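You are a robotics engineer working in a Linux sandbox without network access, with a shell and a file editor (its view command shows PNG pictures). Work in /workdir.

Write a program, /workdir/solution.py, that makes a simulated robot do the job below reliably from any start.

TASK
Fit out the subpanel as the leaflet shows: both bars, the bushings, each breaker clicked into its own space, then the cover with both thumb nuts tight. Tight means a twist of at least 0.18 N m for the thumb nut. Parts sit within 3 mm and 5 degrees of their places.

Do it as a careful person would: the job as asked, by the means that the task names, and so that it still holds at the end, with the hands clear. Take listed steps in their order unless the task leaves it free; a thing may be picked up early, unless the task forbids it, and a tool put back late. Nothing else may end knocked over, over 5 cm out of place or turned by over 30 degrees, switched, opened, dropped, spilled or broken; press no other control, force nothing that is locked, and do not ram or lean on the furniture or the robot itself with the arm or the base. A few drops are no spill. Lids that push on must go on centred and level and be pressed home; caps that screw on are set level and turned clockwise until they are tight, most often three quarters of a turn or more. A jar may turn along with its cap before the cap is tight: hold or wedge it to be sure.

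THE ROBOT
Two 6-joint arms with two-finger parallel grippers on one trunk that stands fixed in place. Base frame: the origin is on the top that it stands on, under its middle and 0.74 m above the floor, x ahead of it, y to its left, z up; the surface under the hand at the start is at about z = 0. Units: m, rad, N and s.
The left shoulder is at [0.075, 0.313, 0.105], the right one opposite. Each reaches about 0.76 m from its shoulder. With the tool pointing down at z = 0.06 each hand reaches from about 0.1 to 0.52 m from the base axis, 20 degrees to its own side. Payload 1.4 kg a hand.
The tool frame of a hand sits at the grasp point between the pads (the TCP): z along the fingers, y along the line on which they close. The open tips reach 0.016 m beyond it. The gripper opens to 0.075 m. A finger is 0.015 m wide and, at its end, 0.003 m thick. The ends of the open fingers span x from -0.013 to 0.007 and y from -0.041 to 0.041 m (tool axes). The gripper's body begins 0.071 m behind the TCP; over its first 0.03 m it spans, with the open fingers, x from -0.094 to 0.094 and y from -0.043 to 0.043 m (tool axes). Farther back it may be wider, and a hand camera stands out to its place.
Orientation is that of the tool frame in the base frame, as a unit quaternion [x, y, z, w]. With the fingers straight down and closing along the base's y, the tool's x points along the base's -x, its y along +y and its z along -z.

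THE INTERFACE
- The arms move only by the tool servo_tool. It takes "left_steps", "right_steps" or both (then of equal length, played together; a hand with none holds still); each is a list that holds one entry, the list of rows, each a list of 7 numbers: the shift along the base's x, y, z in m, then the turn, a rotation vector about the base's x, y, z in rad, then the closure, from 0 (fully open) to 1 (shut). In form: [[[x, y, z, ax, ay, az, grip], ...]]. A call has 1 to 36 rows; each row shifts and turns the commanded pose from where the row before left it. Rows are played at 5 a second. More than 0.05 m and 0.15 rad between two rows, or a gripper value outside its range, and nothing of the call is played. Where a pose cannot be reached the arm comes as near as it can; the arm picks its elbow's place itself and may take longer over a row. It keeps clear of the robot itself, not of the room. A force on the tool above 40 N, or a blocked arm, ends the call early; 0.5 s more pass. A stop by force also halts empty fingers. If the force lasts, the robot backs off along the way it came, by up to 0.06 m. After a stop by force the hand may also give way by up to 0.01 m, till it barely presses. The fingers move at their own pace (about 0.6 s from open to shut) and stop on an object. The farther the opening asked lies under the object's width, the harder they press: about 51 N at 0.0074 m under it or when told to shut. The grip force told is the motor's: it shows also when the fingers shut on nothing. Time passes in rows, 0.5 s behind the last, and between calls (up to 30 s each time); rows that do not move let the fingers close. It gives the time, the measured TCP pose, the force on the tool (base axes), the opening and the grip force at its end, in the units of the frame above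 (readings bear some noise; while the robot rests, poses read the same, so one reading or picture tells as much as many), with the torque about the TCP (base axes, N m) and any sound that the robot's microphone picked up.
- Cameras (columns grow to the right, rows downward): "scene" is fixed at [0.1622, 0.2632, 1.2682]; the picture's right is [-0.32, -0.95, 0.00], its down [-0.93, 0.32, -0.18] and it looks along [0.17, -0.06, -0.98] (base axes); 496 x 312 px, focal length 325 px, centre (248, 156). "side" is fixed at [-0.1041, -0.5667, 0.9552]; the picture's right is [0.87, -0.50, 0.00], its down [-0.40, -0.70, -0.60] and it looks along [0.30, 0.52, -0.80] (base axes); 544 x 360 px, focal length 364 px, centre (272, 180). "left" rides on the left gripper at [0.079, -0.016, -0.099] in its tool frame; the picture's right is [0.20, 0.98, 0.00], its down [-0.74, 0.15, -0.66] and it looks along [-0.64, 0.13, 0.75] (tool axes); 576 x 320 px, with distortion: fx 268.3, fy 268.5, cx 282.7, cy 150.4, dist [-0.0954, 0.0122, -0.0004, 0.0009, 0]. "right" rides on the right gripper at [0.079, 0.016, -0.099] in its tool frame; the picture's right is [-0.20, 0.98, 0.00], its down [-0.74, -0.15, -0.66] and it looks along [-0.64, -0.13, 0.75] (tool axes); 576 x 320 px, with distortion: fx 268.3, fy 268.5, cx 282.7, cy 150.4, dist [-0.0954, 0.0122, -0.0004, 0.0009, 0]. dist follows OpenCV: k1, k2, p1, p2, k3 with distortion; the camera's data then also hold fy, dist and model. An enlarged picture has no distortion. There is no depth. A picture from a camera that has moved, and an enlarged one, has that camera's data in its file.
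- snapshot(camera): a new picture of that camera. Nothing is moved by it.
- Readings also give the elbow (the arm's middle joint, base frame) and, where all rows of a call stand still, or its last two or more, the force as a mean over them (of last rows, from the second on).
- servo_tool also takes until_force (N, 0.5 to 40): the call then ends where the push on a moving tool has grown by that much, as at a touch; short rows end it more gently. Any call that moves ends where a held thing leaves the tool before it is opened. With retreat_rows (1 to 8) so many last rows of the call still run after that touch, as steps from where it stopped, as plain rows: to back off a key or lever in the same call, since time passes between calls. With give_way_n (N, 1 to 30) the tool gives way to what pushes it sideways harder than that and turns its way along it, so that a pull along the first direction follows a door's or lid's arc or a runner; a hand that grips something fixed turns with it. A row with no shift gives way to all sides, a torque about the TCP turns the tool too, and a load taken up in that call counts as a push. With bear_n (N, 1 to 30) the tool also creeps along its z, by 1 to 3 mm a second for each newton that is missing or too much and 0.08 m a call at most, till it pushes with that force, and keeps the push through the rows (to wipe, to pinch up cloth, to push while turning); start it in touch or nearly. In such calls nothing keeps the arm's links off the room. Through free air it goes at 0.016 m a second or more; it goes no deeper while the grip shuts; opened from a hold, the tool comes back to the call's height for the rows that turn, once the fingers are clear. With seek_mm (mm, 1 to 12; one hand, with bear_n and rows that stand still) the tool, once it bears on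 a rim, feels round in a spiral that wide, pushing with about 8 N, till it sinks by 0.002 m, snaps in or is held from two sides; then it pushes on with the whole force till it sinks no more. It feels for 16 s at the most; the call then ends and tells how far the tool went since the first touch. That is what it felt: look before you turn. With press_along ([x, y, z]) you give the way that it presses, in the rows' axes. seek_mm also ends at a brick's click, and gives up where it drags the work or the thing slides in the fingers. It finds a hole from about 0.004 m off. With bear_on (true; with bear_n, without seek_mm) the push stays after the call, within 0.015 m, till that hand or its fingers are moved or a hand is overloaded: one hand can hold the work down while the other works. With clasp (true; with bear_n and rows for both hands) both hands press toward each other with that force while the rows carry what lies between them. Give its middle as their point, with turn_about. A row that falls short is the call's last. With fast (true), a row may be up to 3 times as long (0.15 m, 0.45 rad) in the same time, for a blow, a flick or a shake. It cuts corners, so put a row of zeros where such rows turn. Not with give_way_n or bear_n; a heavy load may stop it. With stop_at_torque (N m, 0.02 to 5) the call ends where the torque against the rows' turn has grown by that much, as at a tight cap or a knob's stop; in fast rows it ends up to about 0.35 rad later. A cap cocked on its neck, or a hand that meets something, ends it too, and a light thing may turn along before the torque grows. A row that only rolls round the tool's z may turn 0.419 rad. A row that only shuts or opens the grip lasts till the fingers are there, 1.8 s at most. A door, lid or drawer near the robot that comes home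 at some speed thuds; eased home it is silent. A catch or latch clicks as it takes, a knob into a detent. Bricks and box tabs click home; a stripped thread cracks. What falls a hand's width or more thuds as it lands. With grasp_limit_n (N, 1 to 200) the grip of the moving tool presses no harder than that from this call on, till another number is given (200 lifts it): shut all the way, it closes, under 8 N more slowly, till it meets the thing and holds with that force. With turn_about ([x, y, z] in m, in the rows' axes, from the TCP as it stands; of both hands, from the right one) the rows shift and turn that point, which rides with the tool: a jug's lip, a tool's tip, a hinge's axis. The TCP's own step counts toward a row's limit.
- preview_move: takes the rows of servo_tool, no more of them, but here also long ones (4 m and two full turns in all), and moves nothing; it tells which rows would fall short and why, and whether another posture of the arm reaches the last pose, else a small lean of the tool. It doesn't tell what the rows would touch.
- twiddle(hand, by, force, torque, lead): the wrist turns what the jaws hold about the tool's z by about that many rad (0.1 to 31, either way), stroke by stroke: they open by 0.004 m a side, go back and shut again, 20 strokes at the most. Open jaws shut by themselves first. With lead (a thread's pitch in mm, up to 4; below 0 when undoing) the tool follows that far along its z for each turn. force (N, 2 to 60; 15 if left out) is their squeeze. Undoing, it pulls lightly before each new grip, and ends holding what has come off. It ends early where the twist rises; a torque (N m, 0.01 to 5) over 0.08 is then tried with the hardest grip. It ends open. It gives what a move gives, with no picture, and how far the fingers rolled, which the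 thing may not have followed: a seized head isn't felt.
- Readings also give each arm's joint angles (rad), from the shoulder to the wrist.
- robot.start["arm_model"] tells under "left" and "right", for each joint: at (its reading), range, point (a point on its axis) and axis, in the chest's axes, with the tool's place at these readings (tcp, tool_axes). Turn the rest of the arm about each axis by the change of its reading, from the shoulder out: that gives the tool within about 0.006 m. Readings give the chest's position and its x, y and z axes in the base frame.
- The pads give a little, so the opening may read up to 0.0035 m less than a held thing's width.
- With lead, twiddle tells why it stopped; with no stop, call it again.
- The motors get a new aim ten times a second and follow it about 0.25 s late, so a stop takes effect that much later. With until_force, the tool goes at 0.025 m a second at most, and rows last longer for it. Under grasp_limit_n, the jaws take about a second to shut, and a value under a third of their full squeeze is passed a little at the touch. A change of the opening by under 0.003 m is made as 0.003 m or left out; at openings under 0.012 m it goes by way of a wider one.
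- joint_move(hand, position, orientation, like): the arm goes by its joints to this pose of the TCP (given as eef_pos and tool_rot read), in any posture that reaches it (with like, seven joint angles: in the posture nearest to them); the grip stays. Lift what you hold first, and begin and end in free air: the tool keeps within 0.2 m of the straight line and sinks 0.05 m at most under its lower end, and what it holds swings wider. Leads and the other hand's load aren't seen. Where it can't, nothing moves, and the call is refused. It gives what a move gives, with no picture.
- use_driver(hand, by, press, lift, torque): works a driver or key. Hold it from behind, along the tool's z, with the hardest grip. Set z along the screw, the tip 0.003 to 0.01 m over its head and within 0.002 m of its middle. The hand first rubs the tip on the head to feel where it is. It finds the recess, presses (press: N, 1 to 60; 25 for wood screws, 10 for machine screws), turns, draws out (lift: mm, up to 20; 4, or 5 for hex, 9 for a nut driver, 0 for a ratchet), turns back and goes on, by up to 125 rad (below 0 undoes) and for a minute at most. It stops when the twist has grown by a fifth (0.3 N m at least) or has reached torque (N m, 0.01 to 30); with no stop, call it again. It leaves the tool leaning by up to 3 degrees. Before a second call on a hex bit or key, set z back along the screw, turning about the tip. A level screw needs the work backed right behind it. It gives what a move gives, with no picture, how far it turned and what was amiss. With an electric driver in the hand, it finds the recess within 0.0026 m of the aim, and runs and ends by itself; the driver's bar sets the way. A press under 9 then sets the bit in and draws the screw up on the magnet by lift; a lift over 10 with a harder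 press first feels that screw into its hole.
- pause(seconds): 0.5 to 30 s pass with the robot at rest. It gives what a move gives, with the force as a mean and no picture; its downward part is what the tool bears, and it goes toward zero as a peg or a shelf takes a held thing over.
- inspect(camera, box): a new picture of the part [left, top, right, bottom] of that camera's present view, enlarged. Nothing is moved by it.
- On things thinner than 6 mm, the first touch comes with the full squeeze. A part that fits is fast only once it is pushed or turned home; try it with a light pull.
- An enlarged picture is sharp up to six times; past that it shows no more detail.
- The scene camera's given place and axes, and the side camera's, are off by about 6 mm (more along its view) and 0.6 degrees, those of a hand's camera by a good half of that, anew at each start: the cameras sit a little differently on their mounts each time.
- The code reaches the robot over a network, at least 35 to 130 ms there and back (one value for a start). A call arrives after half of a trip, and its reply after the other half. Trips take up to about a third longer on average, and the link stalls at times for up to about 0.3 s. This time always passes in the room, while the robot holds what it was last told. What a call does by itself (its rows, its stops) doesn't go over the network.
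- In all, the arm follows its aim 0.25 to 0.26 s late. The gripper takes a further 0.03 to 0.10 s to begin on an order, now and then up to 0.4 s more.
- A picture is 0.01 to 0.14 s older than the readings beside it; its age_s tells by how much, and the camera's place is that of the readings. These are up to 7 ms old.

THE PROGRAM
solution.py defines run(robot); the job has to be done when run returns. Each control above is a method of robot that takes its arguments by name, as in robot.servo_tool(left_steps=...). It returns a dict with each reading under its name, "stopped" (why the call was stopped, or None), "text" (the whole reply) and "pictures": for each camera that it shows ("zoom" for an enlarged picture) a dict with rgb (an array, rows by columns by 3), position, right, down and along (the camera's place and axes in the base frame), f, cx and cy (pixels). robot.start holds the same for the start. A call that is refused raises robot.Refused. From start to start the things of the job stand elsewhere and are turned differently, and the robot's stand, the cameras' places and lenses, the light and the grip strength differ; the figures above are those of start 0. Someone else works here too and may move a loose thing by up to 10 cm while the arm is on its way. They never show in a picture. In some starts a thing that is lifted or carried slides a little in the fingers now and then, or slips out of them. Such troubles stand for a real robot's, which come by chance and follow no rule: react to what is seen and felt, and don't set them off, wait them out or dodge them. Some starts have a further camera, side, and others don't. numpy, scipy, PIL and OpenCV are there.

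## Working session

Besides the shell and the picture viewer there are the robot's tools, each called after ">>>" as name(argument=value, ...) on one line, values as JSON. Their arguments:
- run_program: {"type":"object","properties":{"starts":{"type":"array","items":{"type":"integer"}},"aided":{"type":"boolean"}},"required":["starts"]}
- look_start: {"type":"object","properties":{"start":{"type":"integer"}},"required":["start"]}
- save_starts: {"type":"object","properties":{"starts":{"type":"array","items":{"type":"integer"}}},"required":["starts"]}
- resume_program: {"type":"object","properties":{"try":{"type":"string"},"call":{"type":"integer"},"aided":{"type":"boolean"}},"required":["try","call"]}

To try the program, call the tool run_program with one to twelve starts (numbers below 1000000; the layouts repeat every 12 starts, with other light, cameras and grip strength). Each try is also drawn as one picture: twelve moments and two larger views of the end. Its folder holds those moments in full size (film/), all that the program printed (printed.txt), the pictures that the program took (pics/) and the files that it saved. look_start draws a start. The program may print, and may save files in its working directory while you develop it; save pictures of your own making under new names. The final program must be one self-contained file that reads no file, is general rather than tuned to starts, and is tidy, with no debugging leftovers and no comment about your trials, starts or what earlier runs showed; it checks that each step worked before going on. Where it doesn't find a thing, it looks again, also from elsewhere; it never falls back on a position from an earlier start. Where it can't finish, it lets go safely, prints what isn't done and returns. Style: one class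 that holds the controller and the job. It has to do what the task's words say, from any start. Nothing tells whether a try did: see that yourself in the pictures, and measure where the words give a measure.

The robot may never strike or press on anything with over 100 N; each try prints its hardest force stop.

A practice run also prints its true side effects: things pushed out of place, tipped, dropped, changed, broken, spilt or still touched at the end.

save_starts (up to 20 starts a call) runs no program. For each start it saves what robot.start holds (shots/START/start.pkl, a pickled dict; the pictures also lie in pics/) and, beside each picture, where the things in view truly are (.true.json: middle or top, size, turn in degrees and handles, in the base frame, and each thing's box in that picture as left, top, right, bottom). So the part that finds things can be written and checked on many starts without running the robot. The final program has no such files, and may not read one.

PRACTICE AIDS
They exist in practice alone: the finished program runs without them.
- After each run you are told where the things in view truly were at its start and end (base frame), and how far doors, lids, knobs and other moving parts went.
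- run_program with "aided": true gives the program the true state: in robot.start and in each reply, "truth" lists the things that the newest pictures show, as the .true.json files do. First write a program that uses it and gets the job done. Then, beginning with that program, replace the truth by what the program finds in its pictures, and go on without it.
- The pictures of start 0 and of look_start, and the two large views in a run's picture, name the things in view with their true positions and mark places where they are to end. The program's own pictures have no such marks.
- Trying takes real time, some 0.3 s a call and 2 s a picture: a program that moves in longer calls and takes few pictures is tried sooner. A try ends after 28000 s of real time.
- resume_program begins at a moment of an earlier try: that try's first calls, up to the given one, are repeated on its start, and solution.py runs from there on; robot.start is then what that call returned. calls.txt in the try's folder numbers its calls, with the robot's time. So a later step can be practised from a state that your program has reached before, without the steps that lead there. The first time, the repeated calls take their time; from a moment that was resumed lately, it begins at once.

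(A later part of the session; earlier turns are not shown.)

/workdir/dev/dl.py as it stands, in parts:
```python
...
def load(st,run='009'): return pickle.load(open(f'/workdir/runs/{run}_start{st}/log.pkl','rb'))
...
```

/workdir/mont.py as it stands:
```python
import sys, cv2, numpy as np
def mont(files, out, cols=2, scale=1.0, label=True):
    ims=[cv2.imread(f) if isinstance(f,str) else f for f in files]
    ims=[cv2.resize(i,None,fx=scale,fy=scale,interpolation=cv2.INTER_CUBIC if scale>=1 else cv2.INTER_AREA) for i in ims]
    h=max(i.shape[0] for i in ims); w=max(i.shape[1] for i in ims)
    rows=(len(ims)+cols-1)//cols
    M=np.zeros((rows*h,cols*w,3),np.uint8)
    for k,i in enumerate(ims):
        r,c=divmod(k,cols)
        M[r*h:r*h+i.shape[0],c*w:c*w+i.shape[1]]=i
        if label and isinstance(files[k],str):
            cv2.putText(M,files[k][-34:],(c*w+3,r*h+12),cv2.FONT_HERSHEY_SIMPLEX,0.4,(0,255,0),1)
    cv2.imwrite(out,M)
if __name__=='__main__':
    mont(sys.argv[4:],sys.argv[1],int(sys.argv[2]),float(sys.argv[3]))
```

```bash
cd /workdir; cat dev/harness.py dev/x3.py dev/mk.py dev/ed.py dev/ov.py; ls runs; ls runs/012_start13
```

```text
import pickle, time, os, traceback, json
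np.set_printoptions(precision=4, suppress=True, linewidth=200)
def _f(x, n=1): return '[' + ' '.join('%.*f' % (n, v) for v in np.ravel(x)) + ']'
def _p(x): return _f(np.asarray(x)[:3] / MM) + _f(np.degrees(np.asarray(x)[3:]))
def _short(k): return ''.join(w[:2] for w in k.name.split())
class Spy:
    def __init__(s, robot): s._r = robot; s.start = robot.start; s.Refused = robot.Refused; s.calls = 0; s.truth = None; s.pics = 0
    def __getattr__(s, name):
        def call(**kw):
            s.calls += 1; r = getattr(s._r, name)(**kw); s.pics += name == 'inspect'
            if r.get('truth') is not None: s.truth = r['truth']
            return r
        return call
class _P(pickle.Pickler):
    def persistent_id(s, o): return o.name if isinstance(o, NS) and hasattr(o, 'yaws') else None
class _U(pickle.Unpickler):
    def persistent_load(s, n): return KINDS[n]
class Dev(Fitter):
    SAVE = True
    def __init__(self, robot, state=None):
        self.out = open('log.txt', 'w'); self.t0 = time.time(); self.shown = None; self.npic = 0; spy = Spy(robot)
        if state:
            d = _U(open(state, 'rb')).load(); spy.calls = d.pop('calls'); self.__dict__.update(d); self.robot = spy
        else: super().__init__(spy)
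    def log(self, *a):
        print('%4d %5.0f' % (self.robot.calls, self.reply.get('time_s', -1)), *a, file=self.out, flush=True)
    def mark(self, tag):
        self.flush(); d = {k: v for k, v in self.__dict__.items() if k not in ('out', 'robot', 'shown', 't0', 'npic')}
        d['reply'] = {k: v for k, v in self.reply.items() if k != 'pictures'}; d['calls'] = self.robot.calls
        _P(open('state_%d.pkl' % self.robot.calls, 'wb')).dump(d); self.log('== MARK', tag, 'real %.0f cpu %.0f pics %d' % (time.time() - self.t0, time.process_time(), self.robot.pics))
    def flush(self):
        if self.shown is not None:
            n, v, marks = self.shown; self.shown = None; sc = 1 if v.source is self.scene else 1.5
            im = cv2.resize(v.rgb[..., ::-1], None, fx=sc, fy=sc, interpolation=cv2.INTER_CUBIC)
            cs, _ = cv2.findContours(v.blind, cv2.RETR_LIST, cv2.CHAIN_APPROX_SIMPLE); cv2.polylines(im, [(c * sc).astype(np.int32) for c in cs], True, (255, 128, 0), 1)
            for uv, col in marks:
                for u in uv: cv2.circle(im, tuple(np.round(((u + .5) * sc - .5) * 8).astype(int)), 5, col, -1, cv2.LINE_AA, 3)
            cv2.putText(im, str(n), (4, 16), 0, 0.55, (255, 0, 255), 2); os.makedirs('ov', exist_ok=True); cv2.imwrite('ov/%d.jpg' % n, im, [cv2.IMWRITE_JPEG_QUALITY, 88])
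    def picture(self, source, around=None):
        self.flush(); v = super().picture(source, around); self.shown = (self.robot.calls, v, [])
        self.log('PIC', source.name, 'f %.0f' % v.f)
        if self.SAVE:
            os.makedirs('raw', exist_ok=True)
            _P(open('raw/%d.pkl' % self.robot.calls, 'wb')).dump(dict(jpg=cv2.imencode('.jpg', v.rgb, [cv2.IMWRITE_JPEG_QUALITY, 97, cv2.IMWRITE_JPEG_SAMPLING_FACTOR, cv2.IMWRITE_JPEG_SAMPLING_FACTOR_444])[1], T=v.T, f=v.f, c=v.c, blind=cv2.imencode('.png', v.blind)[1], source=source.name,
                tool=None if source is self.scene else self.tool(source), gap=getattr(source, 'gap', 0), truth=self.robot.truth,
                things=[(t.kind, self.place_of(t), 'table' if t.parent is None else 'box' if t.parent is self.box else 'hand', (lambda H: H @ self.P @ H.T)(self.sensitivity(v, t))) for t in self.things]))
        return v
    def true_error(self, thing):
        c = apply(self.place_of(thing), thing.kind.shape.centre); tr = [t for t in self.robot.truth or [] if thing.kind.name in t['name'].replace('double ', '')]
        if not tr: return ''
        t = min(tr, key=lambda t: norm(c - t['centre'])); return 'true-err ' + _f((c - t['centre']) / MM, 0) + ' tilt %s' % t['tilt']
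    def observe(self, v, thing):
        old, eye = self.place_of(thing), v.T; f = super().observe(v, thing); s = thing.kind.shape
        if f.count:
            w = NS(**{**vars(v), 'T': eye}); self.shown and self.shown[2].append((pixels(w, apply(f.T, s.edge[seen_edges(w, s, f.T, self.covering(w, thing))])), (0, 255, 0) if f.seen else (0, 0, 255)))
            j = getattr(f, 'verdict', None)
            self.log('  obs', _short(thing.kind), 'T' if thing.parent is None else 'B' if thing.parent is self.box else 'H', f.seen, 'n%d m%.2f s%.0f' % (f.count, f.match, getattr(f, 'surprise', -1)), _p(apart(s, f.T, old)), 'j%.2f sh%.2f' % (j.score, j.shown) if j else '', self.true_error(thing))
        return f
    def play(self, a, poses, **o):
        r0 = a.read; r = super().play(a, poses, **o); pickle.dump((a.name, r0, np.array(poses[-3:]), a.read, a.force, r, o), open('moves.pkl', 'ab')); txt = self.reply['text']
        odd = [l for l in txt.split('\n') if not l.startswith(('left', 'right', 'time_s', 'chest', 'truth', 'stopped'))]
        self.log('  mv', a.name[0], len(poses), _f(self.tool(a)[:3, 3] / MM), 'miss', _p(np.r_[a.read[:3, 3] - poses[-1][:3, 3], rotvec(a.read @ inv(poses[-1]))]), 'F', _f(a.force, 0), 'gap %.1f' % (a.gap / MM), o or '', (r or '')[:90], ' '.join(odd)[:300])
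        return r
    def take(self, a, thing, g):
        self.log('TAKE', thing.kind.name, a.name, 'axis', g.axis, 'odd' * g.odd, 'lean %.0f' % np.degrees(np.arccos(np.clip(-(self.place_of(thing) @ g.G)[2, 2], -1, 1))), _f(self.place_of(thing)[:3, 3] / MM, 0))
        super().take(a, thing, g); self.log('  in hand vs grasp', _p(untwist(thing.T @ g.G)))
    def put_down(self, a, place):
        self.log('PUT', _f(place[:3, 3] / MM, 0)); super().put_down(a, place)
    def where(self, thing, seat, tag=''):
        d, r = self.misfit(thing, seat); self.log('  FIT', tag, _f(d), _f(r))
    def cal(self):
        for a in self.arms: l = self.x[a.slot]; self.log('CAL', a.name, _f(np.degrees(l[:10]), 2), _p(l[MOUNT]), 'sd', _p(np.sqrt(np.diag(self.P))[a.slot][MOUNT]))
        self.log('CAL scene', _p(self.x[self.scene.slot]), 'box', _p(untwist(self.box.T)))
def guarded(body, robot, state=None):
    F = Dev(robot, state)
    try: body(F)
    except Exception as e:
        F.log(traceback.format_exc()); print('EXC', repr(e)[:200])
    F.mark('end')
def stepdown(F,a,seat,limit=25):
    th=a.held; h=ENTRY[th.kind.family]+2; F.where(th,seat,'lined')
    for i in range(30):
        d,_=F.misfit(th,seat); step=4 if d[2]>ENTRY[th.kind.family]*0.75+5 else 2
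        F.glide(a,F.held_at(a,seat,d[2]-step)); F.where(th,seat)
        if a.force[2]>limit: break
    F.sight(a); F.where(th,seat,'seen')
    F.play(a,[shifted(a.read,a.force[2]/3*MM*UP)])
    F.hand_over(th,F.box,F.place_of(th),spread(1,1,1.5,1,1,1)); F.let_go(a,th.grasp)
    v=F.picture(a); F.observe(v,F.box); F.observe(v,th); F.where(th,seat,'released')
def body(F):
    F.survey(); F.mark('surveyed')
    near=min(F.arms,key=lambda a:abs(a.base[1]-F.box.T[1,3]))
    F.calibrate(F.other(near),6); F.calibrate(near,8); F.cal(); F.mark('calibrated')
    for n in (0,2,5,6):
        name,seats=steps()[n]
        a,seat=F.fetch(name,seats); F.line_up(a,seat,ENTRY[a.held.kind.family]); F.mark('lined '+name); stepdown(F,a,seat); F.mark('done '+name)
def run(robot): guarded(body,robot)
import sys,glob
def core(): return ''.join(open(f).read() for f in sorted(glob.glob('/workdir/src/[a-z]_*.py')))
if __name__=='__main__':
    src=core(); open('/workdir/dev/core.py','w').write(src)
    if len(sys.argv)>1:
        open('/workdir/solution.py','w').write(src+('' if sys.argv[1]=='final' else '\n\nimport sys; sys.path.insert(0,"/workdir/dev")\n'+''.join(open(f'/workdir/dev/{a}.py').read() for a in sys.argv[1:])))
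import glob
def sub(f,a,b,n=1):
    f=glob.glob(f'/workdir/src/{f}_*.py')[0] if len(f)==1 else f
    s=open(f).read(); assert s.count(a)>=1,(f,a); open(f,'w').write(s.replace(a,b,n))
def method(f,name,new):
    """replace a whole def (method or function) by name"""
    import re
    f=glob.glob(f'/workdir/src/{f}_*.py')[0]; s=open(f).read()
    m=re.search(r'^( *)def %s\(.*?(?=\n\n+(?:\1)?[^\s]|\n\n+ {0,4}(?:def |@|# ---)|\n*\Z)'%name,s,re.S|re.M); assert m,name
    open(f,'w').write(s[:m.start()]+new.strip('\n')+s[m.end():])
import sys,glob; sys.path.insert(0,'/workdir'); import mont,cv2
# usage: ov.py run:call,call run:call ... [cols scale]
fs=[]; rest=[]
for a in sys.argv[1:]:
    if ':' in a:
        r,cs=a.split(':'); n,s=r.split('_'); fs+=[cv2.imread(f'/workdir/runs/{int(n):03d}_start{s}/ov/{c}.jpg') for c in cs.split(',')]
    else: rest.append(float(a))
mont.mont([f for f in fs if f is not None],'/workdir/v/a.png',int(rest[0]) if rest else 2,rest[1] if len(rest)>1 else 0.8)
002_start2
003_start2
004_start14
004_start2
005_start14
006_start0
006_start11
006_start5
006_start9
007_start9
008_start9
009_start0
009_start10
009_start13
009_start15
009_start18
009_start20
009_start23
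009_start26
009_start31
009_start4
009_start5
009_start9
010_start13
010_start31
011_start13
012_start13
012_start31
calls.txt
film
film.png
log.txt
moves.pkl
ov
pics
printed.txt
raw
solution.py
state_111.pkl
state_134.pkl
state_183.pkl
state_20.pkl
state_201.pkl
state_203.pkl
state_50.pkl
state_72.pkl
state_88.pkl
```

```bash
cd /workdir; awk '/MARK calibrated/{f=1} f' runs/012_start13/log.txt | cut -c1-190 | grep -v "obs .* T True" | head -230
```

```text
  50   105 == MARK calibrated real 80 cpu 20 pics 32
  50   105 TAKE neutral bar left axis 1  lean 0 [438 297 0]
  51   106   mv l 1 [261.9 189.0 181.4] miss [0.0 -0.7 -0.2][-0.1 0.3 0.3] F [-1 1 -1] gap 24.1   
  52   110   mv l 13 [434.7 298.1 65.2] miss [-1.7 -1.2 1.2][-0.4 0.1 0.2] F [1 0 1] gap 24.1   
  53   110 PIC left f 228
  53   110   obs orbr T None n75 m0.73 s0 [0.3 -0.1 -0.6][0.1 0.1 0.0] j1.43 sh0.24 true-err [6 6 0] tilt 90
  54   110 PIC left f 463
  55   111   mv l 2 [436.9 302.2 40.7] miss [2.1 1.4 -0.1][0.2 -0.2 -0.0] F [-1 1 -0] gap 24.1   
  56   112   mv l 1 [434.4 301.4 39.9] miss [-0.6 0.7 -1.1][0.2 0.2 -0.0] F [-3 1 -1] gap 24.1   
  57   113   mv l 2 [434.5 301.0 27.1] miss [-0.4 0.3 2.1][-0.0 0.0 -0.2] F [0 1 1] gap 24.1   
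  58   114   mv l 1 [435.3 300.9 25.3] miss [0.3 0.2 0.3][-0.0 0.0 -0.2] F [0 0 1] gap 24.1   
  59   115   mv l 1 [435.1 300.4 18.1] miss [0.1 -0.3 -0.9][-0.0 0.0 -0.0] F [-1 0 1] gap 24.1   
  60   116   mv l 1 [435.7 300.2 18.1] miss [0.7 -0.5 -0.9][-0.0 0.0 -0.0] F [-2 0 -0] gap 24.1   
  61   117   mv l 1 [435.7 300.3 18.2] miss [0.0 0.1 0.1][0.0 -0.0 -0.0] F [-0 -0 -0] gap 13.1   
  62   118   mv l 2 [435.9 299.6 46.0] miss [0.4 -0.8 -1.9][-0.1 0.1 -0.0] F [-0 0 -1] gap 13.0   
  63   118 PIC left f 353
  63   118   obs neba H True n184 m0.67 s1 [0.7 -0.2 0.7][-0.2 0.1 -0.1]  true-err [-5 8 1] tilt 0
  63   118   in hand vs grasp [-0.4 0.1 -0.4][0.1 0.0 0.0]
  64   121   mv l 12 [243.4 217.8 82.0] miss [-0.1 1.6 3.0][-0.4 -0.3 0.4] F [0 -1 0] gap 13.0   
  65   121 PIC left f 228
  65   121   obs neba H True n182 m0.80 s0 [0.0 -0.2 -0.1][-0.2 0.1 0.1]  true-err [-1 6 1] tilt 0
  66   122   mv l 2 [243.7 216.6 59.4] miss [0.1 0.2 -0.5][-0.1 -0.0 0.1] F [-1 -0 1] gap 13.0   
  67   123   mv l 1 [243.7 215.5 57.2] miss [0.0 -0.8 0.2][0.1 0.1 -0.3] F [-0 -0 0] gap 13.0   
  68   124   mv l 1 [243.7 217.0 56.6] miss [0.1 0.7 -0.4][0.1 0.1 -0.1] F [2 -2 1] gap 13.0   
  69   124 PIC left f 228
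  69   124   obs neba H True n182 m0.79 s0 [0.0 -0.1 -0.2][-0.1 0.1 0.0]  true-err [-1 5 1] tilt 0
  70   125   mv l 1 [245.0 216.2 55.5] miss [1.3 -0.1 -0.4][0.1 -0.0 -0.1] F [-3 0 -1] gap 13.0   
  71   126   mv l 1 [243.7 216.2 55.5] miss [0.1 -0.1 -0.4][-0.0 -0.2 0.1] F [1 0 -0] gap 13.0   
  72   126   mv l 1 [243.5 216.0 55.7] miss [-0.1 -0.3 -0.2][-0.0 -0.0 0.1] F [-0 0 -2] gap 13.0   
  72   126 == MARK lined neutral bar real 98 cpu 21 pics 37
  72   126   FIT lined [-0.1 -0.3 11.8] [-0.0 -0.0 0.1]
  73   127   mv l 1 [243.7 216.4 53.9] miss [0.0 0.1 0.1][0.2 0.1 0.1] F [-1 1 -1] gap 13.0   
  73   127   FIT  [0.0 0.1 9.9] [0.2 0.1 0.1]
  74   128   mv l 1 [243.6 215.8 51.9] miss [-0.1 -0.5 0.0][-0.0 -0.0 0.1] F [1 -1 1] gap 13.0   
  74   128   FIT  [-0.1 -0.5 7.9] [-0.0 -0.0 0.1]
  75   129   mv l 1 [243.4 216.4 50.0] miss [-0.2 0.1 0.1][-0.0 -0.0 0.2] F [0 -1 -0] gap 13.0   
  75   129   FIT  [-0.2 0.1 6.0] [-0.0 -0.0 0.2]
  76   130   mv l 1 [243.7 216.2 48.4] miss [0.1 -0.1 0.4][-0.1 -0.3 -0.1] F [0 -1 1] gap 13.0   
  76   130   FIT  [0.2 -0.1 4.4] [-0.1 -0.2 -0.1]
  77   131   mv l 1 [243.9 216.7 46.6] miss [0.3 0.4 0.2][-0.0 -0.0 0.1] F [-1 0 1] gap 13.0   
  77   131   FIT  [0.3 0.4 2.7] [-0.1 -0.0 0.1]
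  78   131   mv l 1 [243.8 217.0 44.3] miss [0.2 0.7 -0.3][-0.1 -0.0 0.1] F [-0 -1 4] gap 13.0   
  78   131   FIT  [0.2 0.7 0.4] [-0.1 -0.0 0.1]
  79   132   mv l 1 [243.6 216.0 44.1] miss [-0.0 -0.3 1.8][0.1 0.2 -0.1] F [-1 0 11] gap 13.0   
  79   132   FIT  [-0.1 -0.3 0.2] [0.1 0.1 -0.1]
  80   133   mv l 1 [243.5 216.3 43.8] miss [-0.1 -0.0 1.7][0.2 -0.1 -0.1] F [-0 -1 18] gap 13.0   
  80   133   FIT  [-0.1 0.0 -0.1] [0.2 -0.1 -0.1]
  81   134   mv l 1 [243.6 217.0 43.0] miss [-0.0 0.7 1.2][0.2 0.1 0.1] F [-1 -3 22] gap 13.0   
  81   134   FIT  [-0.1 0.7 -0.9] [0.2 0.1 0.1]
  82   135   mv l 1 [242.5 216.8 41.8] miss [-1.1 0.6 0.7][0.4 0.3 -0.1] F [-1 -1 23] gap 13.0   
  82   135   FIT  [-1.2 0.7 -2.2] [0.4 0.3 -0.1]
  83   135   mv l 1 [241.7 218.3 40.5] miss [-1.9 2.1 0.7][0.5 0.6 0.1] F [-2 -6 27] gap 13.0   
  83   135   FIT  [-2.0 2.2 -3.5] [0.5 0.5 0.1]
  84   135 PIC left f 228
  84   135   obs neba H True n180 m0.82 s0 [0.0 -0.2 -0.2][-0.2 0.1 0.1]  true-err [-4 6 -3] tilt 0
  84   135   FIT seen [-2.8 1.7 -3.0] [0.5 0.6 0.2]
  85   137   mv l 1 [244.2 216.6 44.9] miss [3.3 -1.6 -5.1][-0.6 -0.5 0.1] F [-2 1 3] gap 13.0   
  86   138   mv l 1 [245.9 215.2 44.9] miss [1.5 -1.4 -0.2][-0.2 -0.5 -0.2] F [0 1 1] gap 24.0   
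  87   139   mv l 3 [246.8 215.7 86.9] miss [1.1 0.5 -2.9][-0.1 -0.0 0.2] F [-1 0 -1] gap 24.0   
  88   139 PIC left f 228
  88   139   obs neba B True n271 m0.90 s2 [-1.3 0.4 -0.5][-0.0 -0.7 0.1]  true-err [-2 5 1] tilt 0
  88   139   FIT released [-0.5 0.4 0.4] [-0.1 -0.1 0.3]
  88   139 == MARK done neutral bar real 110 cpu 22 pics 39
  88   139 TAKE bushing left axis 1  lean 10 [471 193 -0]
  89   143   mv l 13 [468.3 195.6 67.7] miss [0.2 0.3 1.3][0.2 -0.3 -0.6] F [3 -1 -0] gap 24.0   
  90   144   mv l 1 [468.2 195.4 67.6] miss [-0.1 -0.2 -0.1][-0.1 0.0 0.1] F [-0 0 -0] gap 26.9   
  91   144 PIC left f 228
  91   144   obs whbr T None n187 m0.80 s1 [1.0 -0.1 0.1][0.1 -0.0 -0.1] j1.67 sh0.22 true-err [8 9 0] tilt 90
  92   144 PIC left f 523
  93   145   mv l 2 [468.7 195.4 45.3] miss [0.6 0.2 1.9][0.1 -0.6 -0.4] F [-0 -1 1] gap 26.9   
  94   146   mv l 1 [469.2 195.2 43.0] miss [1.0 0.0 -0.4][-0.2 -0.1 0.1] F [-1 0 0] gap 26.9   
  95   147   mv l 2 [467.8 194.7 28.1] miss [-0.4 -0.5 0.6][-0.0 0.3 0.2] F [2 -0 0] gap 26.9   
  96   148   mv l 1 [467.5 194.7 20.9] miss [-0.7 -0.4 -0.5][0.0 0.2 0.2] F [1 -0 0] gap 26.9   
  97   149   mv l 1 [468.9 194.6 21.4] miss [0.7 -0.5 -0.0][-0.2 0.0 0.2] F [-2 1 -1] gap 26.9   
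  98   150   mv l 1 [468.9 195.1 20.2] miss [0.1 0.5 -1.2][-0.1 -0.2 -0.2] F [1 -1 0] gap 15.1   
  99   151   mv l 2 [469.2 195.2 48.2] miss [0.3 -0.0 -1.9][0.0 0.1 -0.0] F [0 1 -1] gap 15.1   
 100   151 PIC left f 409
 100   151   obs bu H True n105 m0.85 s0 [0.3 0.1 -0.0][0.0 0.1 0.0]  true-err [-1 9 -1] tilt 0
 100   151   in hand vs grasp [-0.1 0.1 -0.1][0.0 0.0 0.0]
 101   154   mv l 13 [200.3 230.5 110.9] miss [0.7 1.9 3.1][0.1 -0.1 0.1] F [0 0 1] gap 15.1   
 102   154 PIC left f 228
 102   154   obs bu H True n106 m0.79 s0 [0.1 -0.0 0.1][-0.2 -0.0 -0.1]  true-err [-2 4 -1] tilt 1
 103   156   mv l 2 [199.7 229.3 88.2] miss [0.3 0.9 -0.5][-0.1 -0.0 0.0] F [-1 -0 0] gap 15.1   
 104   156   mv l 1 [199.4 227.3 86.2] miss [-0.1 -1.2 0.5][-0.0 0.1 -0.2] F [-0 1 1] gap 15.1   
 105   157   mv l 1 [199.0 228.3 85.1] miss [-0.5 -0.2 -0.6][-0.1 0.1 -0.1] F [1 -0 1] gap 15.1   
 106   157 PIC left f 228
 106   157   obs bu H True n107 m0.80 s0 [0.1 -0.2 -0.2][-0.2 -0.1 -0.0]  true-err [-2 4 -0] tilt 0
 107   158   mv l 1 [200.0 228.6 85.1] miss [0.6 0.0 0.4][0.1 -0.1 -0.1] F [-0 1 -0] gap 15.1   
 108   159   mv l 1 [200.0 228.3 84.5] miss [0.6 -0.3 -0.2][-0.1 -0.1 -0.1] F [-1 -0 0] gap 15.1   
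 109   160   mv l 1 [200.0 228.6 84.2] miss [0.6 0.0 -0.5][-0.0 -0.0 0.2] F [-1 1 -1] gap 15.1   
 110   161   mv l 1 [199.8 227.8 84.9] miss [0.4 -0.8 0.2][-0.0 -0.0 0.2] F [0 1 -1] gap 15.1   
 111   162   mv l 1 [200.4 228.3 84.9] miss [1.0 -0.3 0.2][-0.1 -0.1 -0.2] F [1 0 -0] gap 15.1   
 111   162 == MARK lined bushing real 129 cpu 23 pics 44
 111   162   FIT lined [1.0 -0.3 30.4] [-0.1 -0.1 -0.2]
 112   162   mv l 1 [199.3 228.6 80.3] miss [-0.1 0.0 -0.6][0.1 -0.1 -0.2] F [2 0 2] gap 15.1   
 112   162   FIT  [-0.1 0.1 25.8] [0.1 -0.1 -0.3]
 113   163   mv l 1 [199.7 228.3 79.0] miss [0.3 -0.3 0.7][-0.1 -0.3 -0.1] F [-0 -0 -0] gap 15.1   
 113   163   FIT  [0.4 -0.3 24.5] [-0.1 -0.3 -0.1]
 114   164   mv l 1 [199.8 229.0 77.4] miss [0.4 0.4 0.4][-0.1 -0.1 0.2] F [-0 -0 1] gap 15.1   
 114   164   FIT  [0.5 0.4 22.9] [-0.1 -0.1 0.2]
 115   165   mv l 1 [199.9 228.3 74.7] miss [0.5 -0.3 -0.8][-0.1 0.1 0.1] F [1 -1 0] gap 15.1   
 115   165   FIT  [0.5 -0.3 20.1] [-0.1 0.1 0.1]
 116   166   mv l 1 [199.9 228.5 72.9] miss [0.5 -0.1 0.2][-0.2 -0.0 0.1] F [2 -1 1] gap 15.1   
 116   166   FIT  [0.5 -0.1 18.3] [-0.2 -0.0 0.1]
 117   166   mv l 1 [199.4 228.3 70.7] miss [0.0 -0.3 -0.2][0.1 -0.0 -0.1] F [1 -1 1] gap 15.1   
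 117   166   FIT  [0.0 -0.2 16.1] [0.1 -0.0 -0.1]
 118   167   mv l 1 [199.3 228.2 68.2] miss [-0.1 -0.4 -0.5][0.1 -0.3 -0.2] F [2 1 2] gap 15.1   
 118   167   FIT  [-0.0 -0.3 13.6] [0.1 -0.3 -0.2]
 119   168   mv l 1 [199.5 228.4 66.7] miss [0.1 -0.2 0.5][0.1 -0.3 -0.2] F [1 -1 2] gap 15.1   
 119   168   FIT  [0.2 -0.1 12.1] [0.1 -0.3 -0.2]
 120   169   mv l 1 [199.7 228.6 64.5] miss [0.3 0.0 -0.2][-0.4 0.0 0.4] F [1 -1 2] gap 15.1   
 120   169   FIT  [0.3 -0.1 10.0] [-0.4 0.0 0.4]
 121   170   mv l 1 [199.2 228.0 63.1] miss [-0.2 -0.5 0.6][-0.0 0.3 -0.1] F [1 1 1] gap 15.1   
 121   170   FIT  [-0.3 -0.5 8.6] [-0.0 0.3 -0.1]
 122   171   mv l 1 [199.7 228.5 60.7] miss [0.3 0.0 -0.4][-0.0 0.0 0.1] F [1 -1 0] gap 15.1   
 122   171   FIT  [0.3 0.0 6.2] [-0.0 0.0 0.1]
 123   171   mv l 1 [199.4 228.6 59.1] miss [0.0 0.1 0.4][-0.3 -0.3 -0.1] F [2 -1 0] gap 15.1   
 123   171   FIT  [0.1 0.0 4.6] [-0.3 -0.3 -0.1]
 124   172   mv l 1 [199.5 228.7 56.7] miss [0.1 0.2 -0.4][0.0 0.2 -0.0] F [-1 -0 1] gap 15.1   
 124   172   FIT  [0.0 0.2 2.2] [0.0 0.2 -0.0]
 125   173   mv l 1 [199.4 228.6 56.3] miss [0.0 0.1 1.6][0.0 0.2 -0.1] F [1 0 8] gap 15.1   
 125   173   FIT  [-0.1 0.1 1.8] [0.0 0.2 -0.1]
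 126   174   mv l 1 [199.3 228.4 55.7] miss [-0.1 -0.2 1.4][0.1 -0.5 -0.3] F [0 1 17] gap 15.1   
 126   174   FIT  [0.0 -0.1 1.1] [0.1 -0.5 -0.3]
 127   175   mv l 1 [199.0 228.9 54.3] miss [-0.4 0.4 0.6][0.0 -0.1 0.2] F [-1 -2 23] gap 15.1   
 127   175   FIT  [-0.4 0.5 -0.2] [0.0 -0.1 0.2]
 128   175   mv l 1 [198.7 228.8 54.0] miss [-0.7 0.3 1.7][0.0 -0.1 0.2] F [-2 -1 22] gap 15.1   
 128   175   FIT  [-0.7 0.4 -0.5] [0.0 -0.1 0.2]
 129   176   mv l 1 [197.6 229.9 52.8] miss [-1.8 1.5 0.7][0.4 0.6 0.2] F [-3 0 27] gap 15.1   
 129   176   FIT  [-2.0 1.6 -1.8] [0.3 0.6 0.2]
 130   176 PIC left f 228
 130   176   obs bu H True n55 m0.85 s0 [0.1 -0.1 -0.2][-0.1 -0.0 0.0]  true-err [-4 5 -4] tilt 1
 130   176   FIT seen [-2.4 0.9 -1.1] [0.3 0.5 0.2]
 131   177   mv l 1 [200.2 227.9 57.2] miss [3.1 -1.6 -5.2][-0.4 -0.4 -0.2] F [-1 0 6] gap 15.1   
 132   179   mv l 1 [200.6 227.6 57.6] miss [0.3 -0.3 0.3][-0.1 -0.1 0.1] F [1 0 -0] gap 26.1   
 133   180   mv l 3 [199.0 229.5 100.5] miss [-1.4 2.0 -2.0][0.7 0.7 0.0] F [-0 -0 -2] gap 26.1   
 134   180 PIC left f 228
 134   180   obs bu B True n212 m0.82 s1 [-0.7 0.6 -0.6][-0.3 0.2 0.4]  true-err [-1 4 -1] tilt 0
 134   180   FIT released [0.2 -0.4 2.0] [-0.2 0.2 0.2]
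 134   180 == MARK done bushing real 148 cpu 24 pics 46
 134   180 TAKE orange breaker right axis 0  lean 36 [353 -194 25]
 135   187   mv l 31 [-28.1 558.8 258.7] miss [0.5 -0.2 0.2][0.0 0.0 -0.3] F [-0 -1 -1] gap 26.1   
 136   188   mv r 1 [-24.2 -560.3 258.1] miss [0.1 0.0 0.0][-0.0 -0.0 -0.0] F [-0 -0 -0] gap 50.0   
 137   194   mv r 23 [289.3 -166.7 76.1] miss [-2.6 0.7 -0.5][0.0 1.0 -0.0] F [1 1 2] gap 50.0   
 138   194 PIC right f 228
 139   194 PIC right f 492
 140   195   mv r 2 [292.7 -165.4 54.5] miss [-0.4 1.0 1.0][-0.0 -0.0 -0.2] F [0 0 2] gap 50.0   
 141   196   mv r 2 [294.3 -166.4 37.1] miss [1.1 0.0 -0.5][0.0 -0.2 -0.3] F [-1 1 0] gap 50.0   
 142   197   mv r 1 [293.2 -167.1 36.8] miss [0.1 -0.6 -0.8][0.1 -0.5 0.2] F [-0 -0 1] gap 50.0   
 143   198   mv r 1 [294.0 -167.5 32.7] miss [0.8 -1.1 1.2][-0.4 0.1 -0.0] F [-1 1 1] gap 50.0   
 144   199   mv r 1 [293.3 -167.0 32.0] miss [0.1 -0.6 0.4][-0.3 0.2 0.1] F [1 2 0] gap 50.0   
 145   200   mv r 1 [293.2 -167.6 31.3] miss [-0.1 -0.6 -0.7][0.2 -0.2 -0.0] F [2 3 0] gap 39.7   
 146   201   mv r 2 [290.3 -167.2 58.0] miss [-2.3 0.7 -2.6][0.0 0.9 0.3] F [1 0 -3] gap 39.7   
 147   201 PIC right f 533
 147   201   obs orbr H True n247 m0.79 s4 [-0.8 0.9 0.9][0.2 0.1 1.3]  true-err [8 8 -0] tilt 89
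 147   201   in hand vs grasp [0.2 -0.1 -0.8][-0.4 0.2 -0.4]
 147   201 PUT [260 -64 0]
 148   206   mv r 21 [265.4 -70.8 108.7] miss [2.3 -2.2 -2.2][-2.7 -1.2 0.2] F [0 1 -1] gap 39.7   
 149   206 PIC right f 228
 149   206   obs whbr T None n145 m0.86 s1 [-0.2 -0.2 -0.5][0.0 -0.0 -0.0] j1.43 sh0.21 true-err [2 11 0] tilt 90
 150   206 PIC right f 531
 150   206   obs orbr H True n238 m0.70 s4 [-0.3 0.8 0.7][0.7 0.8 0.2]  true-err [6 6 -1] tilt 0
 151   208   mv r 3 [263.2 -67.9 74.2] miss [0.3 0.7 -1.1][-0.1 -0.1 0.3] F [-0 -1 -1] gap 39.7   
 152   208   mv r 1 [263.4 -69.3 74.5] miss [0.4 -0.5 -0.9][0.0 0.2 -0.1] F [1 0 -2] gap 39.7   
 153   209   mv r 1 [262.2 -68.6 75.6] miss [-0.7 0.2 0.1][0.1 -0.2 0.0] F [2 -0 -3] gap 39.7   
 154   210   mv r 1 [262.6 -68.4 69.6] miss [-0.2 0.3 1.1][0.1 -0.2 0.0] F [-1 0 -1] gap 39.7   
 155   211   mv r 1 [262.7 -68.2 68.2] miss [-0.3 0.5 -0.2][-0.1 0.3 0.1] F [-2 -0 -3] gap 39.7   
 156   212   mv r 1 [262.5 -69.3 66.2] miss [-0.5 -0.4 1.3][0.3 0.3 -0.2] F [1 -0 -1] gap 39.7   
 157   213   mv r 1 [262.8 -67.6 69.1] miss [0.2 1.6 2.3][0.9 0.2 -0.2] F [-1 -1 0] gap 49.7   
 158   214   mv r 3 [263.3 -66.4 113.6] miss [0.6 1.0 -0.5][0.2 0.2 0.0] F [-0 -0 -1] gap 49.7   
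 158   214 TAKE orange breaker left axis 0  lean 12 [259 -64 0]
 159   220   mv r 26 [-27.2 -559.5 261.2] miss [1.4 -0.4 2.7][0.6 -0.7 0.3] F [-0 -1 1] gap 49.7   
 160   226   mv l 30 [256.9 -59.3 110.9] miss [-0.3 0.8 -0.2][-0.1 0.0 0.2] F [-0 1 0] gap 26.1   
 161   228   mv l 1 [256.6 -59.5 110.4] miss [-0.3 -0.2 -0.5][-0.0 -0.0 -0.0] F [-1 2 -2] gap 50.0   
 162   228 PIC left f 228
 162   228   obs whbr T None n92 m0.93 s1 [-0.2 0.2 -0.3][-0.0 0.1 0.0] j1.95 sh0.30 true-err [1 12 0] tilt 90
 162   228   obs yebr T None n74 m0.97 s2 [0.1 -0.3 0.8][-0.1 0.1 -0.0] j1.92 sh0.24 true-err [12 4 0] tilt 90
 163   228 PIC left f 549
 164   229   mv l 2 [256.8 -58.4 86.3] miss [1.8 0.3 -2.1][0.5 -0.2 0.2] F [1 -3 1] gap 50.0   
 165   230   mv l 1 [255.7 -58.8 89.4] miss [0.6 -0.2 1.2][0.1 -0.3 0.1] F [1 -3 0] gap 50.0   
 166   231   mv l 2 [254.4 -57.2 74.2] miss [-0.6 1.6 1.8][-0.1 0.2 -0.1] F [1 -2 0] gap 50.0   
 167   232   mv l 1 [255.8 -59.6 72.6] miss [0.8 -1.0 0.4][-0.2 0.1 -0.2] F [-1 2 0] gap 50.0   
 168   233   mv l 1 [254.7 -59.0 67.2] miss [-0.4 -0.3 1.0][-0.1 0.2 -0.3] F [0 -0 0] gap 50.0   
 169   234   mv l 1 [254.1 -58.3 64.9] miss [-1.0 0.3 -1.4][0.1 -0.1 0.0] F [1 -1 2] gap 50.0   
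 170   235   mv l 1 [254.1 -58.5 64.7] miss [0.0 -0.2 -0.2][-0.2 0.1 -0.0] F [-1 1 0] gap 39.6   
 171   236   mv l 2 [252.9 -58.1 90.9] miss [-0.9 0.1 -3.4][0.3 -0.0 -0.2] F [0 1 -4] gap 39.6   
 172   236 PIC left f 384
 172   236   obs orbr H True n326 m0.79 s4 [0.7 -1.1 2.0][0.3 0.2 -0.3]  true-err [5 6 1] tilt 0
 172   236   in hand vs grasp [-1.6 0.0 -1.2][0.0 0.3 0.2]
 173   240   mv l 18 [320.6 235.5 116.6] miss [1.4 0.4 4.8][-0.1 0.1 0.4] F [1 -1 -2] gap 39.6   
 174   240 PIC left f 228
 174   240   obs orbr H True n329 m0.75 s0 [0.0 0.1 0.3][0.1 0.0 -0.1]  true-err [-2 7 -2] tilt 0
 175   242   mv l 3 [320.2 237.0 92.2] miss [1.3 -0.5 -0.6][-0.1 -0.2 0.3] F [1 0 -0] gap 39.6   
 176   242   mv l 1 [319.1 240.3 88.8] miss [0.1 0.4 -1.0][-0.1 0.2 0.1] F [2 -1 -2] gap 39.6   
 177   243   mv l 1 [318.7 239.6 88.9] miss [-0.3 -0.3 -0.9][-0.1 0.1 -0.1] F [3 1 -2] gap 39.6   
 178   243 PIC left f 228
 178   243   obs orbr H True n329 m0.76 s0 [-0.0 0.2 0.2][-0.0 0.1 -0.1]  true-err [-2 8 -2] tilt 1
 179   245   mv l 1 [319.9 239.9 89.3] miss [1.0 0.1 0.6][-0.0 -0.4 -0.2] F [2 -1 -1] gap 39.6   
 180   245   mv l 1 [319.4 239.5 88.8] miss [0.5 -0.3 0.1][-0.1 -0.2 -0.2] F [0 0 -2] gap 39.6   
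 181   246   mv l 1 [319.2 239.5 88.5] miss [0.2 -0.3 -0.2][-0.1 -0.0 -0.0] F [0 0 -1] gap 39.6   
 182   247   mv l 1 [318.5 240.4 88.5] miss [-0.4 0.6 -0.3][-0.1 -0.0 0.1] F [0 0 -3] gap 39.6   
 183   248   mv l 1 [319.3 240.1 88.6] miss [0.3 0.3 -0.2][-0.1 0.1 0.1] F [-2 -0 -4] gap 39.6   
 183   248 == MARK lined orange breaker real 201 cpu 27 pics 56
 183   248   FIT lined [0.1 0.2 12.8] [-0.1 0.1 0.1]
 184   249   mv l 1 [318.4 240.0 87.5] miss [-0.6 0.3 0.9][0.0 0.2 0.1] F [1 1 -2] gap 39.6   
 184   249   FIT  [-0.8 0.3 11.7] [0.0 0.2 0.1]
 185   249   mv l 1 [319.0 239.4 85.6] miss [-0.0 -0.4 0.1][0.0 0.0 -0.1] F [0 0 -1] gap 39.6   
 185   249   FIT  [-0.1 -0.4 9.8] [0.0 0.0 -0.1]
 186   250   mv l 1 [318.8 238.8 83.3] miss [-0.2 -1.0 -0.3][-0.1 -0.1 -0.2] F [1 1 -2] gap 39.6   
 186   250   FIT  [-0.2 -1.1 7.5] [-0.1 -0.1 -0.2]
 187   251   mv l 1 [318.9 240.3 82.0] miss [-0.0 0.5 0.7][0.0 -0.1 -0.0] F [1 -1 -1] gap 39.6   
 187   251   FIT  [0.1 0.5 6.2] [0.0 -0.1 -0.0]
 188   252   mv l 1 [318.8 239.5 80.2] miss [-0.2 -0.2 0.2][0.1 0.1 -0.1] F [-0 0 -1] gap 39.6   
 188   252   FIT  [-0.4 -0.1 4.4] [0.1 0.1 -0.1]
 189   253   mv l 1 [319.8 240.7 77.2] miss [0.9 0.9 -1.0][0.1 -0.0 0.1] F [-1 -0 -1] gap 39.6   
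 189   253   FIT  [0.9 1.0 1.4] [0.1 -0.0 0.1]
 190   253   mv l 1 [319.2 239.6 76.1] miss [0.3 -0.2 0.9][0.2 0.0 -0.1] F [1 -0 2] gap 39.6   
 190   253   FIT  [0.2 -0.0 0.3] [0.2 0.0 -0.1]
 191   254   mv l 1 [319.0 239.9 75.8] miss [0.1 0.2 1.7][0.1 -0.0 -0.1] F [1 -0 7] gap 39.6   
 191   254   FIT  [0.1 0.3 0.0] [0.1 -0.0 -0.1]
 192   255   mv l 1 [319.0 240.3 75.2] miss [0.1 0.6 1.4][-0.1 -0.3 0.1] F [1 -1 12] gap 39.6   
 192   255   FIT  [0.4 0.5 -0.6] [-0.0 -0.3 0.1]
 193   256   mv l 1 [318.4 240.0 74.7] miss [-0.4 0.3 1.5][-0.1 -0.6 0.0] F [0 -1 16] gap 39.6   
 193   256   FIT  [0.1 0.1 -1.1] [-0.1 -0.6 0.0]
 194   257   mv l 1 [319.2 239.4 73.6] miss [0.3 -0.4 0.9][0.0 -0.1 -0.0] F [-2 -0 19] gap 39.6   heard: snap
 194   257   FIT  [0.4 -0.3 -2.2] [0.0 -0.1 -0.1]
 195   258   mv l 1 [318.1 239.2 72.7] miss [-0.8 -0.6 1.1][0.2 0.0 -0.1] F [1 0 23] gap 39.6   
 195   258   FIT  [-0.9 -0.3 -3.1] [0.2 0.0 -0.1]
 196   258   mv l 1 [318.0 240.7 70.2] miss [-1.0 0.9 -0.5][0.2 0.6 0.2] F [-1 -1 26] gap 39.6   
 196   258   FIT  [-1.6 1.1 -5.5] [0.2 0.5 0.2]
```

```bash
cd /workdir; awk '/^ 197 /{f=1} f' runs/012_start13/log.txt | cut -c1-190 | head -60; echo ======; awk '/MARK calibrated/{f=1} f' runs/012_start31/log.txt | cut -c1-210 | grep -v "obs .* T True" | head -70
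```

```text
 197   258 PIC left f 228
 197   258   obs bo T True n822 m0.85 s78 [-2.5 1.2 -4.3][0.1 1.0 0.2]  
 197   258   obs orbr H True n286 m0.77 s0 [-0.1 0.0 0.1][-0.2 0.3 -0.1]  true-err [-4 9 -6] tilt 0
 197   258   FIT seen [-2.6 1.0 -4.7] [0.1 0.6 0.3]
 198   260   mv l 1 [320.2 240.3 75.0] miss [3.3 -0.5 -4.5][-0.2 -0.4 -0.2] F [-7 -1 6] gap 39.6   
 199   261   mv l 1 [323.0 239.9 76.1] miss [2.4 -0.4 0.8][0.0 -0.6 0.1] F [-0 -1 2] gap 49.5   
 200   263   mv l 3 [322.2 239.4 117.7] miss [-0.7 -0.4 -3.3][-0.3 1.2 0.0] F [0 -2 -1] gap 49.5   
 201   263 PIC left f 228
 201   263   obs bo T True n1108 m0.87 s1 [0.4 -0.2 0.7][0.0 -0.1 0.1]  
 201   263   obs orbr B True n409 m0.80 s2 [-1.5 0.3 1.1][0.4 0.2 -0.0]  true-err [-2 8 -1] tilt 0
 201   263   FIT released [0.0 0.4 -0.2] [0.1 0.2 0.2]
 201   263 == MARK done orange breaker real 215 cpu 27 pics 58
 201   263 TAKE yellow breaker left axis 0  lean 42 [144 -139 12]
 202   268   mv l 16 [157.3 -74.2 63.5] miss [0.8 0.4 -0.2][-0.1 -0.2 0.0] F [0 0 0] gap 49.5   
 203   268 PIC left f 228
 203   268   obs yebr T True n271 m0.92 s5 [-1.3 -0.6 1.8][-0.5 0.3 0.3] j2.18 sh0.97 true-err [5 3 0] tilt 90
 203   268   obs yebr T False n453 m0.85 s6 [0.5 -0.1 -1.8][0.3 0.7 0.3] j1.78 sh1.00 true-err [10 8 0] tilt 90
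 203   268   obs whbr T True n279 m0.88 s4 [0.6 0.9 -3.1][0.2 0.6 0.3] j1.90 sh0.88 true-err [10 11 0] tilt 90
 203   268   obs yebr T None n85 m0.88 s4 [-0.5 -0.3 1.6][-0.3 0.2 -0.0] j1.92 sh0.13 true-err [12 5 0] tilt 90
 203   268 Traceback (most recent call last):
  File "solution.py", line 1732, in guarded
    try: body(F)
         ~~~~^^^
  File "solution.py", line 1752, in body
    a,seat=F.fetch(name,seats); F.line_up(a,seat,ENTRY[a.held.kind.family]); F.mark('lined '+name); stepdown(F,a,seat); F.mark('done '+name)
           ~~~~~~~^^^^^^^^^^^^
  File "solution.py", line 1605, in fetch
    self.take(carry.arm, carry.thing, carry.grasp)
    ~~~~~~~~~^^^^^^^^^^^^^^^^^^^^^^^^^^^^^^^^^^^^^
  File "solution.py", line 1722, in take
    super().take(a, thing, g); self.log('  in hand vs grasp', _p(untwist(thing.T @ g.G)))
    ~~~~~~~~~~~~^^^^^^^^^^^^^
  File "solution.py", line 1545, in take
    raise RuntimeError("a thing is not where it was")
RuntimeError: a thing is not where it was

 203   268 == MARK end real 218 cpu 28 pics 59
======
  83   130 == MARK calibrated real 103 cpu 27 pics 59
  83   130 TAKE neutral bar right axis 1  lean 10 [453 66 -0]
  84   132   mv r 1 [353.3 -332.7 143.2] miss [-0.4 0.7 0.6][-0.1 0.1 -0.2] F [0 -1 0] gap 24.2   
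  85   139   mv r 35 [448.2 57.7 40.8] miss [8.5 0.6 48.5][3.7 -5.6 -0.1] F [-0 0 -1] gap 24.2  stopped in row 34 (right hand): the force on the tool passed its limit at 60 N (the readin stops so far: 1, the ha
  85   139 Traceback (most recent call last):
  File "solution.py", line 1732, in guarded
    try: body(F)
         ~~~~^^^
  File "solution.py", line 1752, in body
    a,seat=F.fetch(name,seats); F.line_up(a,seat,ENTRY[a.held.kind.family]); F.mark('lined '+name); stepdown(F,a,seat); F.mark('done '+name)
           ~~~~~~~^^^^^^^^^^^^
  File "solution.py", line 1605, in fetch
    self.take(carry.arm, carry.thing, carry.grasp)
    ~~~~~~~~~^^^^^^^^^^^^^^^^^^^^^^^^^^^^^^^^^^^^^
  File "solution.py", line 1722, in take
    super().take(a, thing, g); self.log('  in hand vs grasp', _p(untwist(thing.T @ g.G)))
    ~~~~~~~~~~~~^^^^^^^^^^^^^
  File "solution.py", line 1540, in take
    self.hover(a, thing.T @ g.G, g.opening)
    ~~~~~~~~~~^^^^^^^^^^^^^^^^^^^^^^^^^^^^^
  File "solution.py", line 1528, in hover
    self.travel(a, self.nearest(a, shifted(T, HOVER * UP)), opening)
    ~~~~~~~~~~~^^^^^^^^^^^^^^^^^^^^^^^^^^^^^^^^^^^^^^^^^^^^^^^^^^^^^
  File "solution.py", line 1339, in travel
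    raise RuntimeError(f"the {a.name} arm was held up on its way: {stopped}")
RuntimeError: the right arm was held up on its way: stopped in row 34 (right hand): the force on the tool passed its limit at 60 N (the readings are from after the stop); the commanded pose is now the measured 

  85   139 == MARK end real 108 cpu 28 pics 59
```

View /workdir/runs/012_start31/film.png

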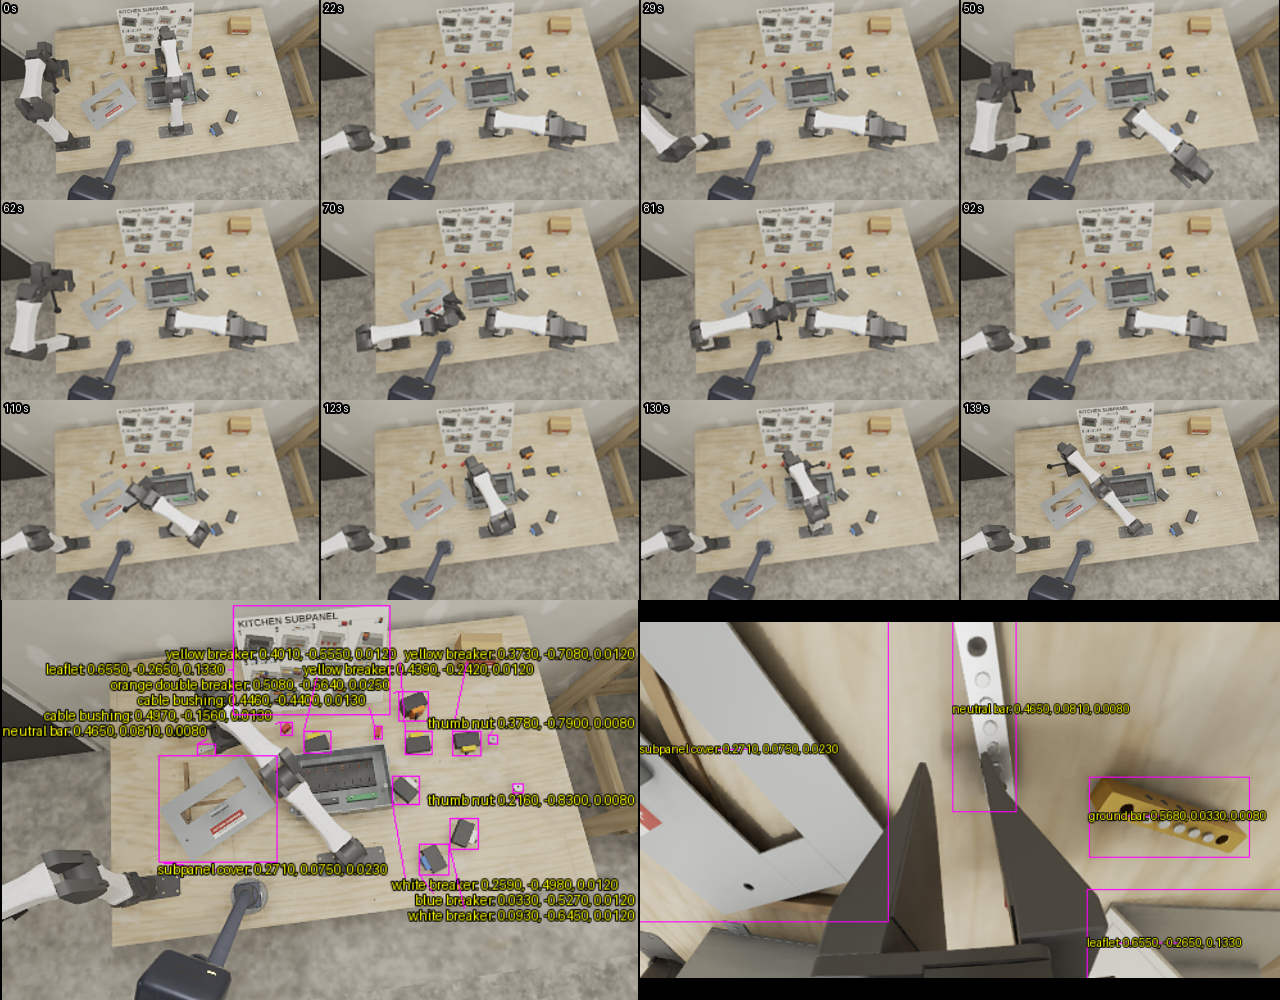

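```bash
cd /workdir; python3 -c "
import json,glob
d=json.load(open(glob.glob('shots/0/pics/*scene*.true.json')[0])); 
for t in (d if isinstance(d,list) else d['things']): print({k:v for k,v in t.items() if k!='box'})
" | cut -c1-260 | awk '!s[substr($0,1,22)]++'; ls v | head -40; grep -h "heard" runs/*/log.txt | sed 's/.*heard/heard/' | sort | uniq -c
```

```text
{'name': 'neutral bar', 'centre': [0.49, 0.297, 0.008], 'size': [0.09, 0.014, 0.015], 'yaw': -96.0, 'tilt': 0, 'foot_top_z': [0.0, 0.015]}
{'name': 'ground bar', 'centre': [0.596, 0.421, 0.008], 'size': [0.09, 0.014, 0.015], 'yaw': -112.0, 'tilt': 0, 'foot_top_z': [0.0, 0.015]}
{'name': 'cable bushing', 'centre': [0.636, 0.502, 0.013], 'size': [0.032, 0.016, 0.026], 'yaw': 3.0, 'tilt': 0, 'foot_top_z': [0.0, 0.026]}
{'name': 'subpanel cover', 'centre': [0.355, 0.546, 0.021], 'size': [0.294, 0.194, 0.022], 'yaw': -97.0, 'tilt': 2, 'foot_top_z': [0.003, 0.038]}
{'name': 'orange double breaker', 'centre': [0.419, -0.171, 0.025], 'size': [0.05, 0.074, 0.069], 'yaw': -139.0, 'tilt': 90, 'foot_top_z': [0.0, 0.05]}
{'name': 'yellow breaker', 'centre': [0.207, -0.182, 0.012], 'size': [0.025, 0.074, 0.069], 'yaw': 104.0, 'tilt': 90, 'foot_top_z': [0.0, 0.025]}
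{'name': 'white breaker', 'centre': [0.496, 0.021, 0.012], 'size': [0.025, 0.074, 0.069], 'yaw': 27.0, 'tilt': 90, 'foot_top_z': [0.0, 0.025]}
{'name': 'blue breaker', 'centre': [0.128, 0.049, 0.012], 'size': [0.025, 0.074, 0.069], 'yaw': -124.0, 'tilt': 90, 'foot_top_z': [0.0, 0.025]}
{'name': 'thumb nut', 'centre': [0.098, -0.182, 0.008], 'size': [0.025, 0.025, 0.015], 'yaw': 163.0, 'tilt': 0, 'foot_top_z': [0.0, 0.015]}
{'name': 'cable staple carton', 'centre': [0.67, -0.35, 0.035], 'size': [0.13, 0.09, 0.07], 'yaw': -99.0, 'tilt': 0, 'foot_top_z': [0.0, 0.07]}
a.png
b.png
c.png
f0.png
f10.png
f13.png
f15.png
f18.png
f20.png
f23.png
f26.png
f31.png
f4.png
f5.png
f9.png
      1 heard: snap
```

```bash
cd /workdir; ls runs/012_start13/pics | head -8; python3 - <<'E'
import pickle,cv2,numpy as np,sys
sys.path.insert(0,'dev')
import glob
fs=sorted(glob.glob('runs/00[2-8]*/pics/*zoom*.png'))
print(len(fs)); print(fs[:5])
E
ls *.png 2>/dev/null; ls /workdir
```

```text
000_left.json
000_left.png
000_right.json
000_right.png
000_scene.json
000_scene.png
000_side.json
000_side.png
317
['runs/002_start2/pics/001_zoom.png', 'runs/002_start2/pics/002_zoom.png', 'runs/002_start2/pics/003_zoom.png', 'runs/002_start2/pics/004_zoom.png', 'runs/002_start2/pics/005_zoom.png']
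dev
mont.py
pics
runs
shots
solution.py
src
start0
v
```

```bash
cd /workdir; python3 - <<'E'
import mont,cv2
fs=['runs/002_start2/pics/%03d_zoom.png'%i for i in range(1,5)]
mont.mont([cv2.imread(f) for f in fs],'v/a.png',2,1.0)
E
```

```text
(no output)
```

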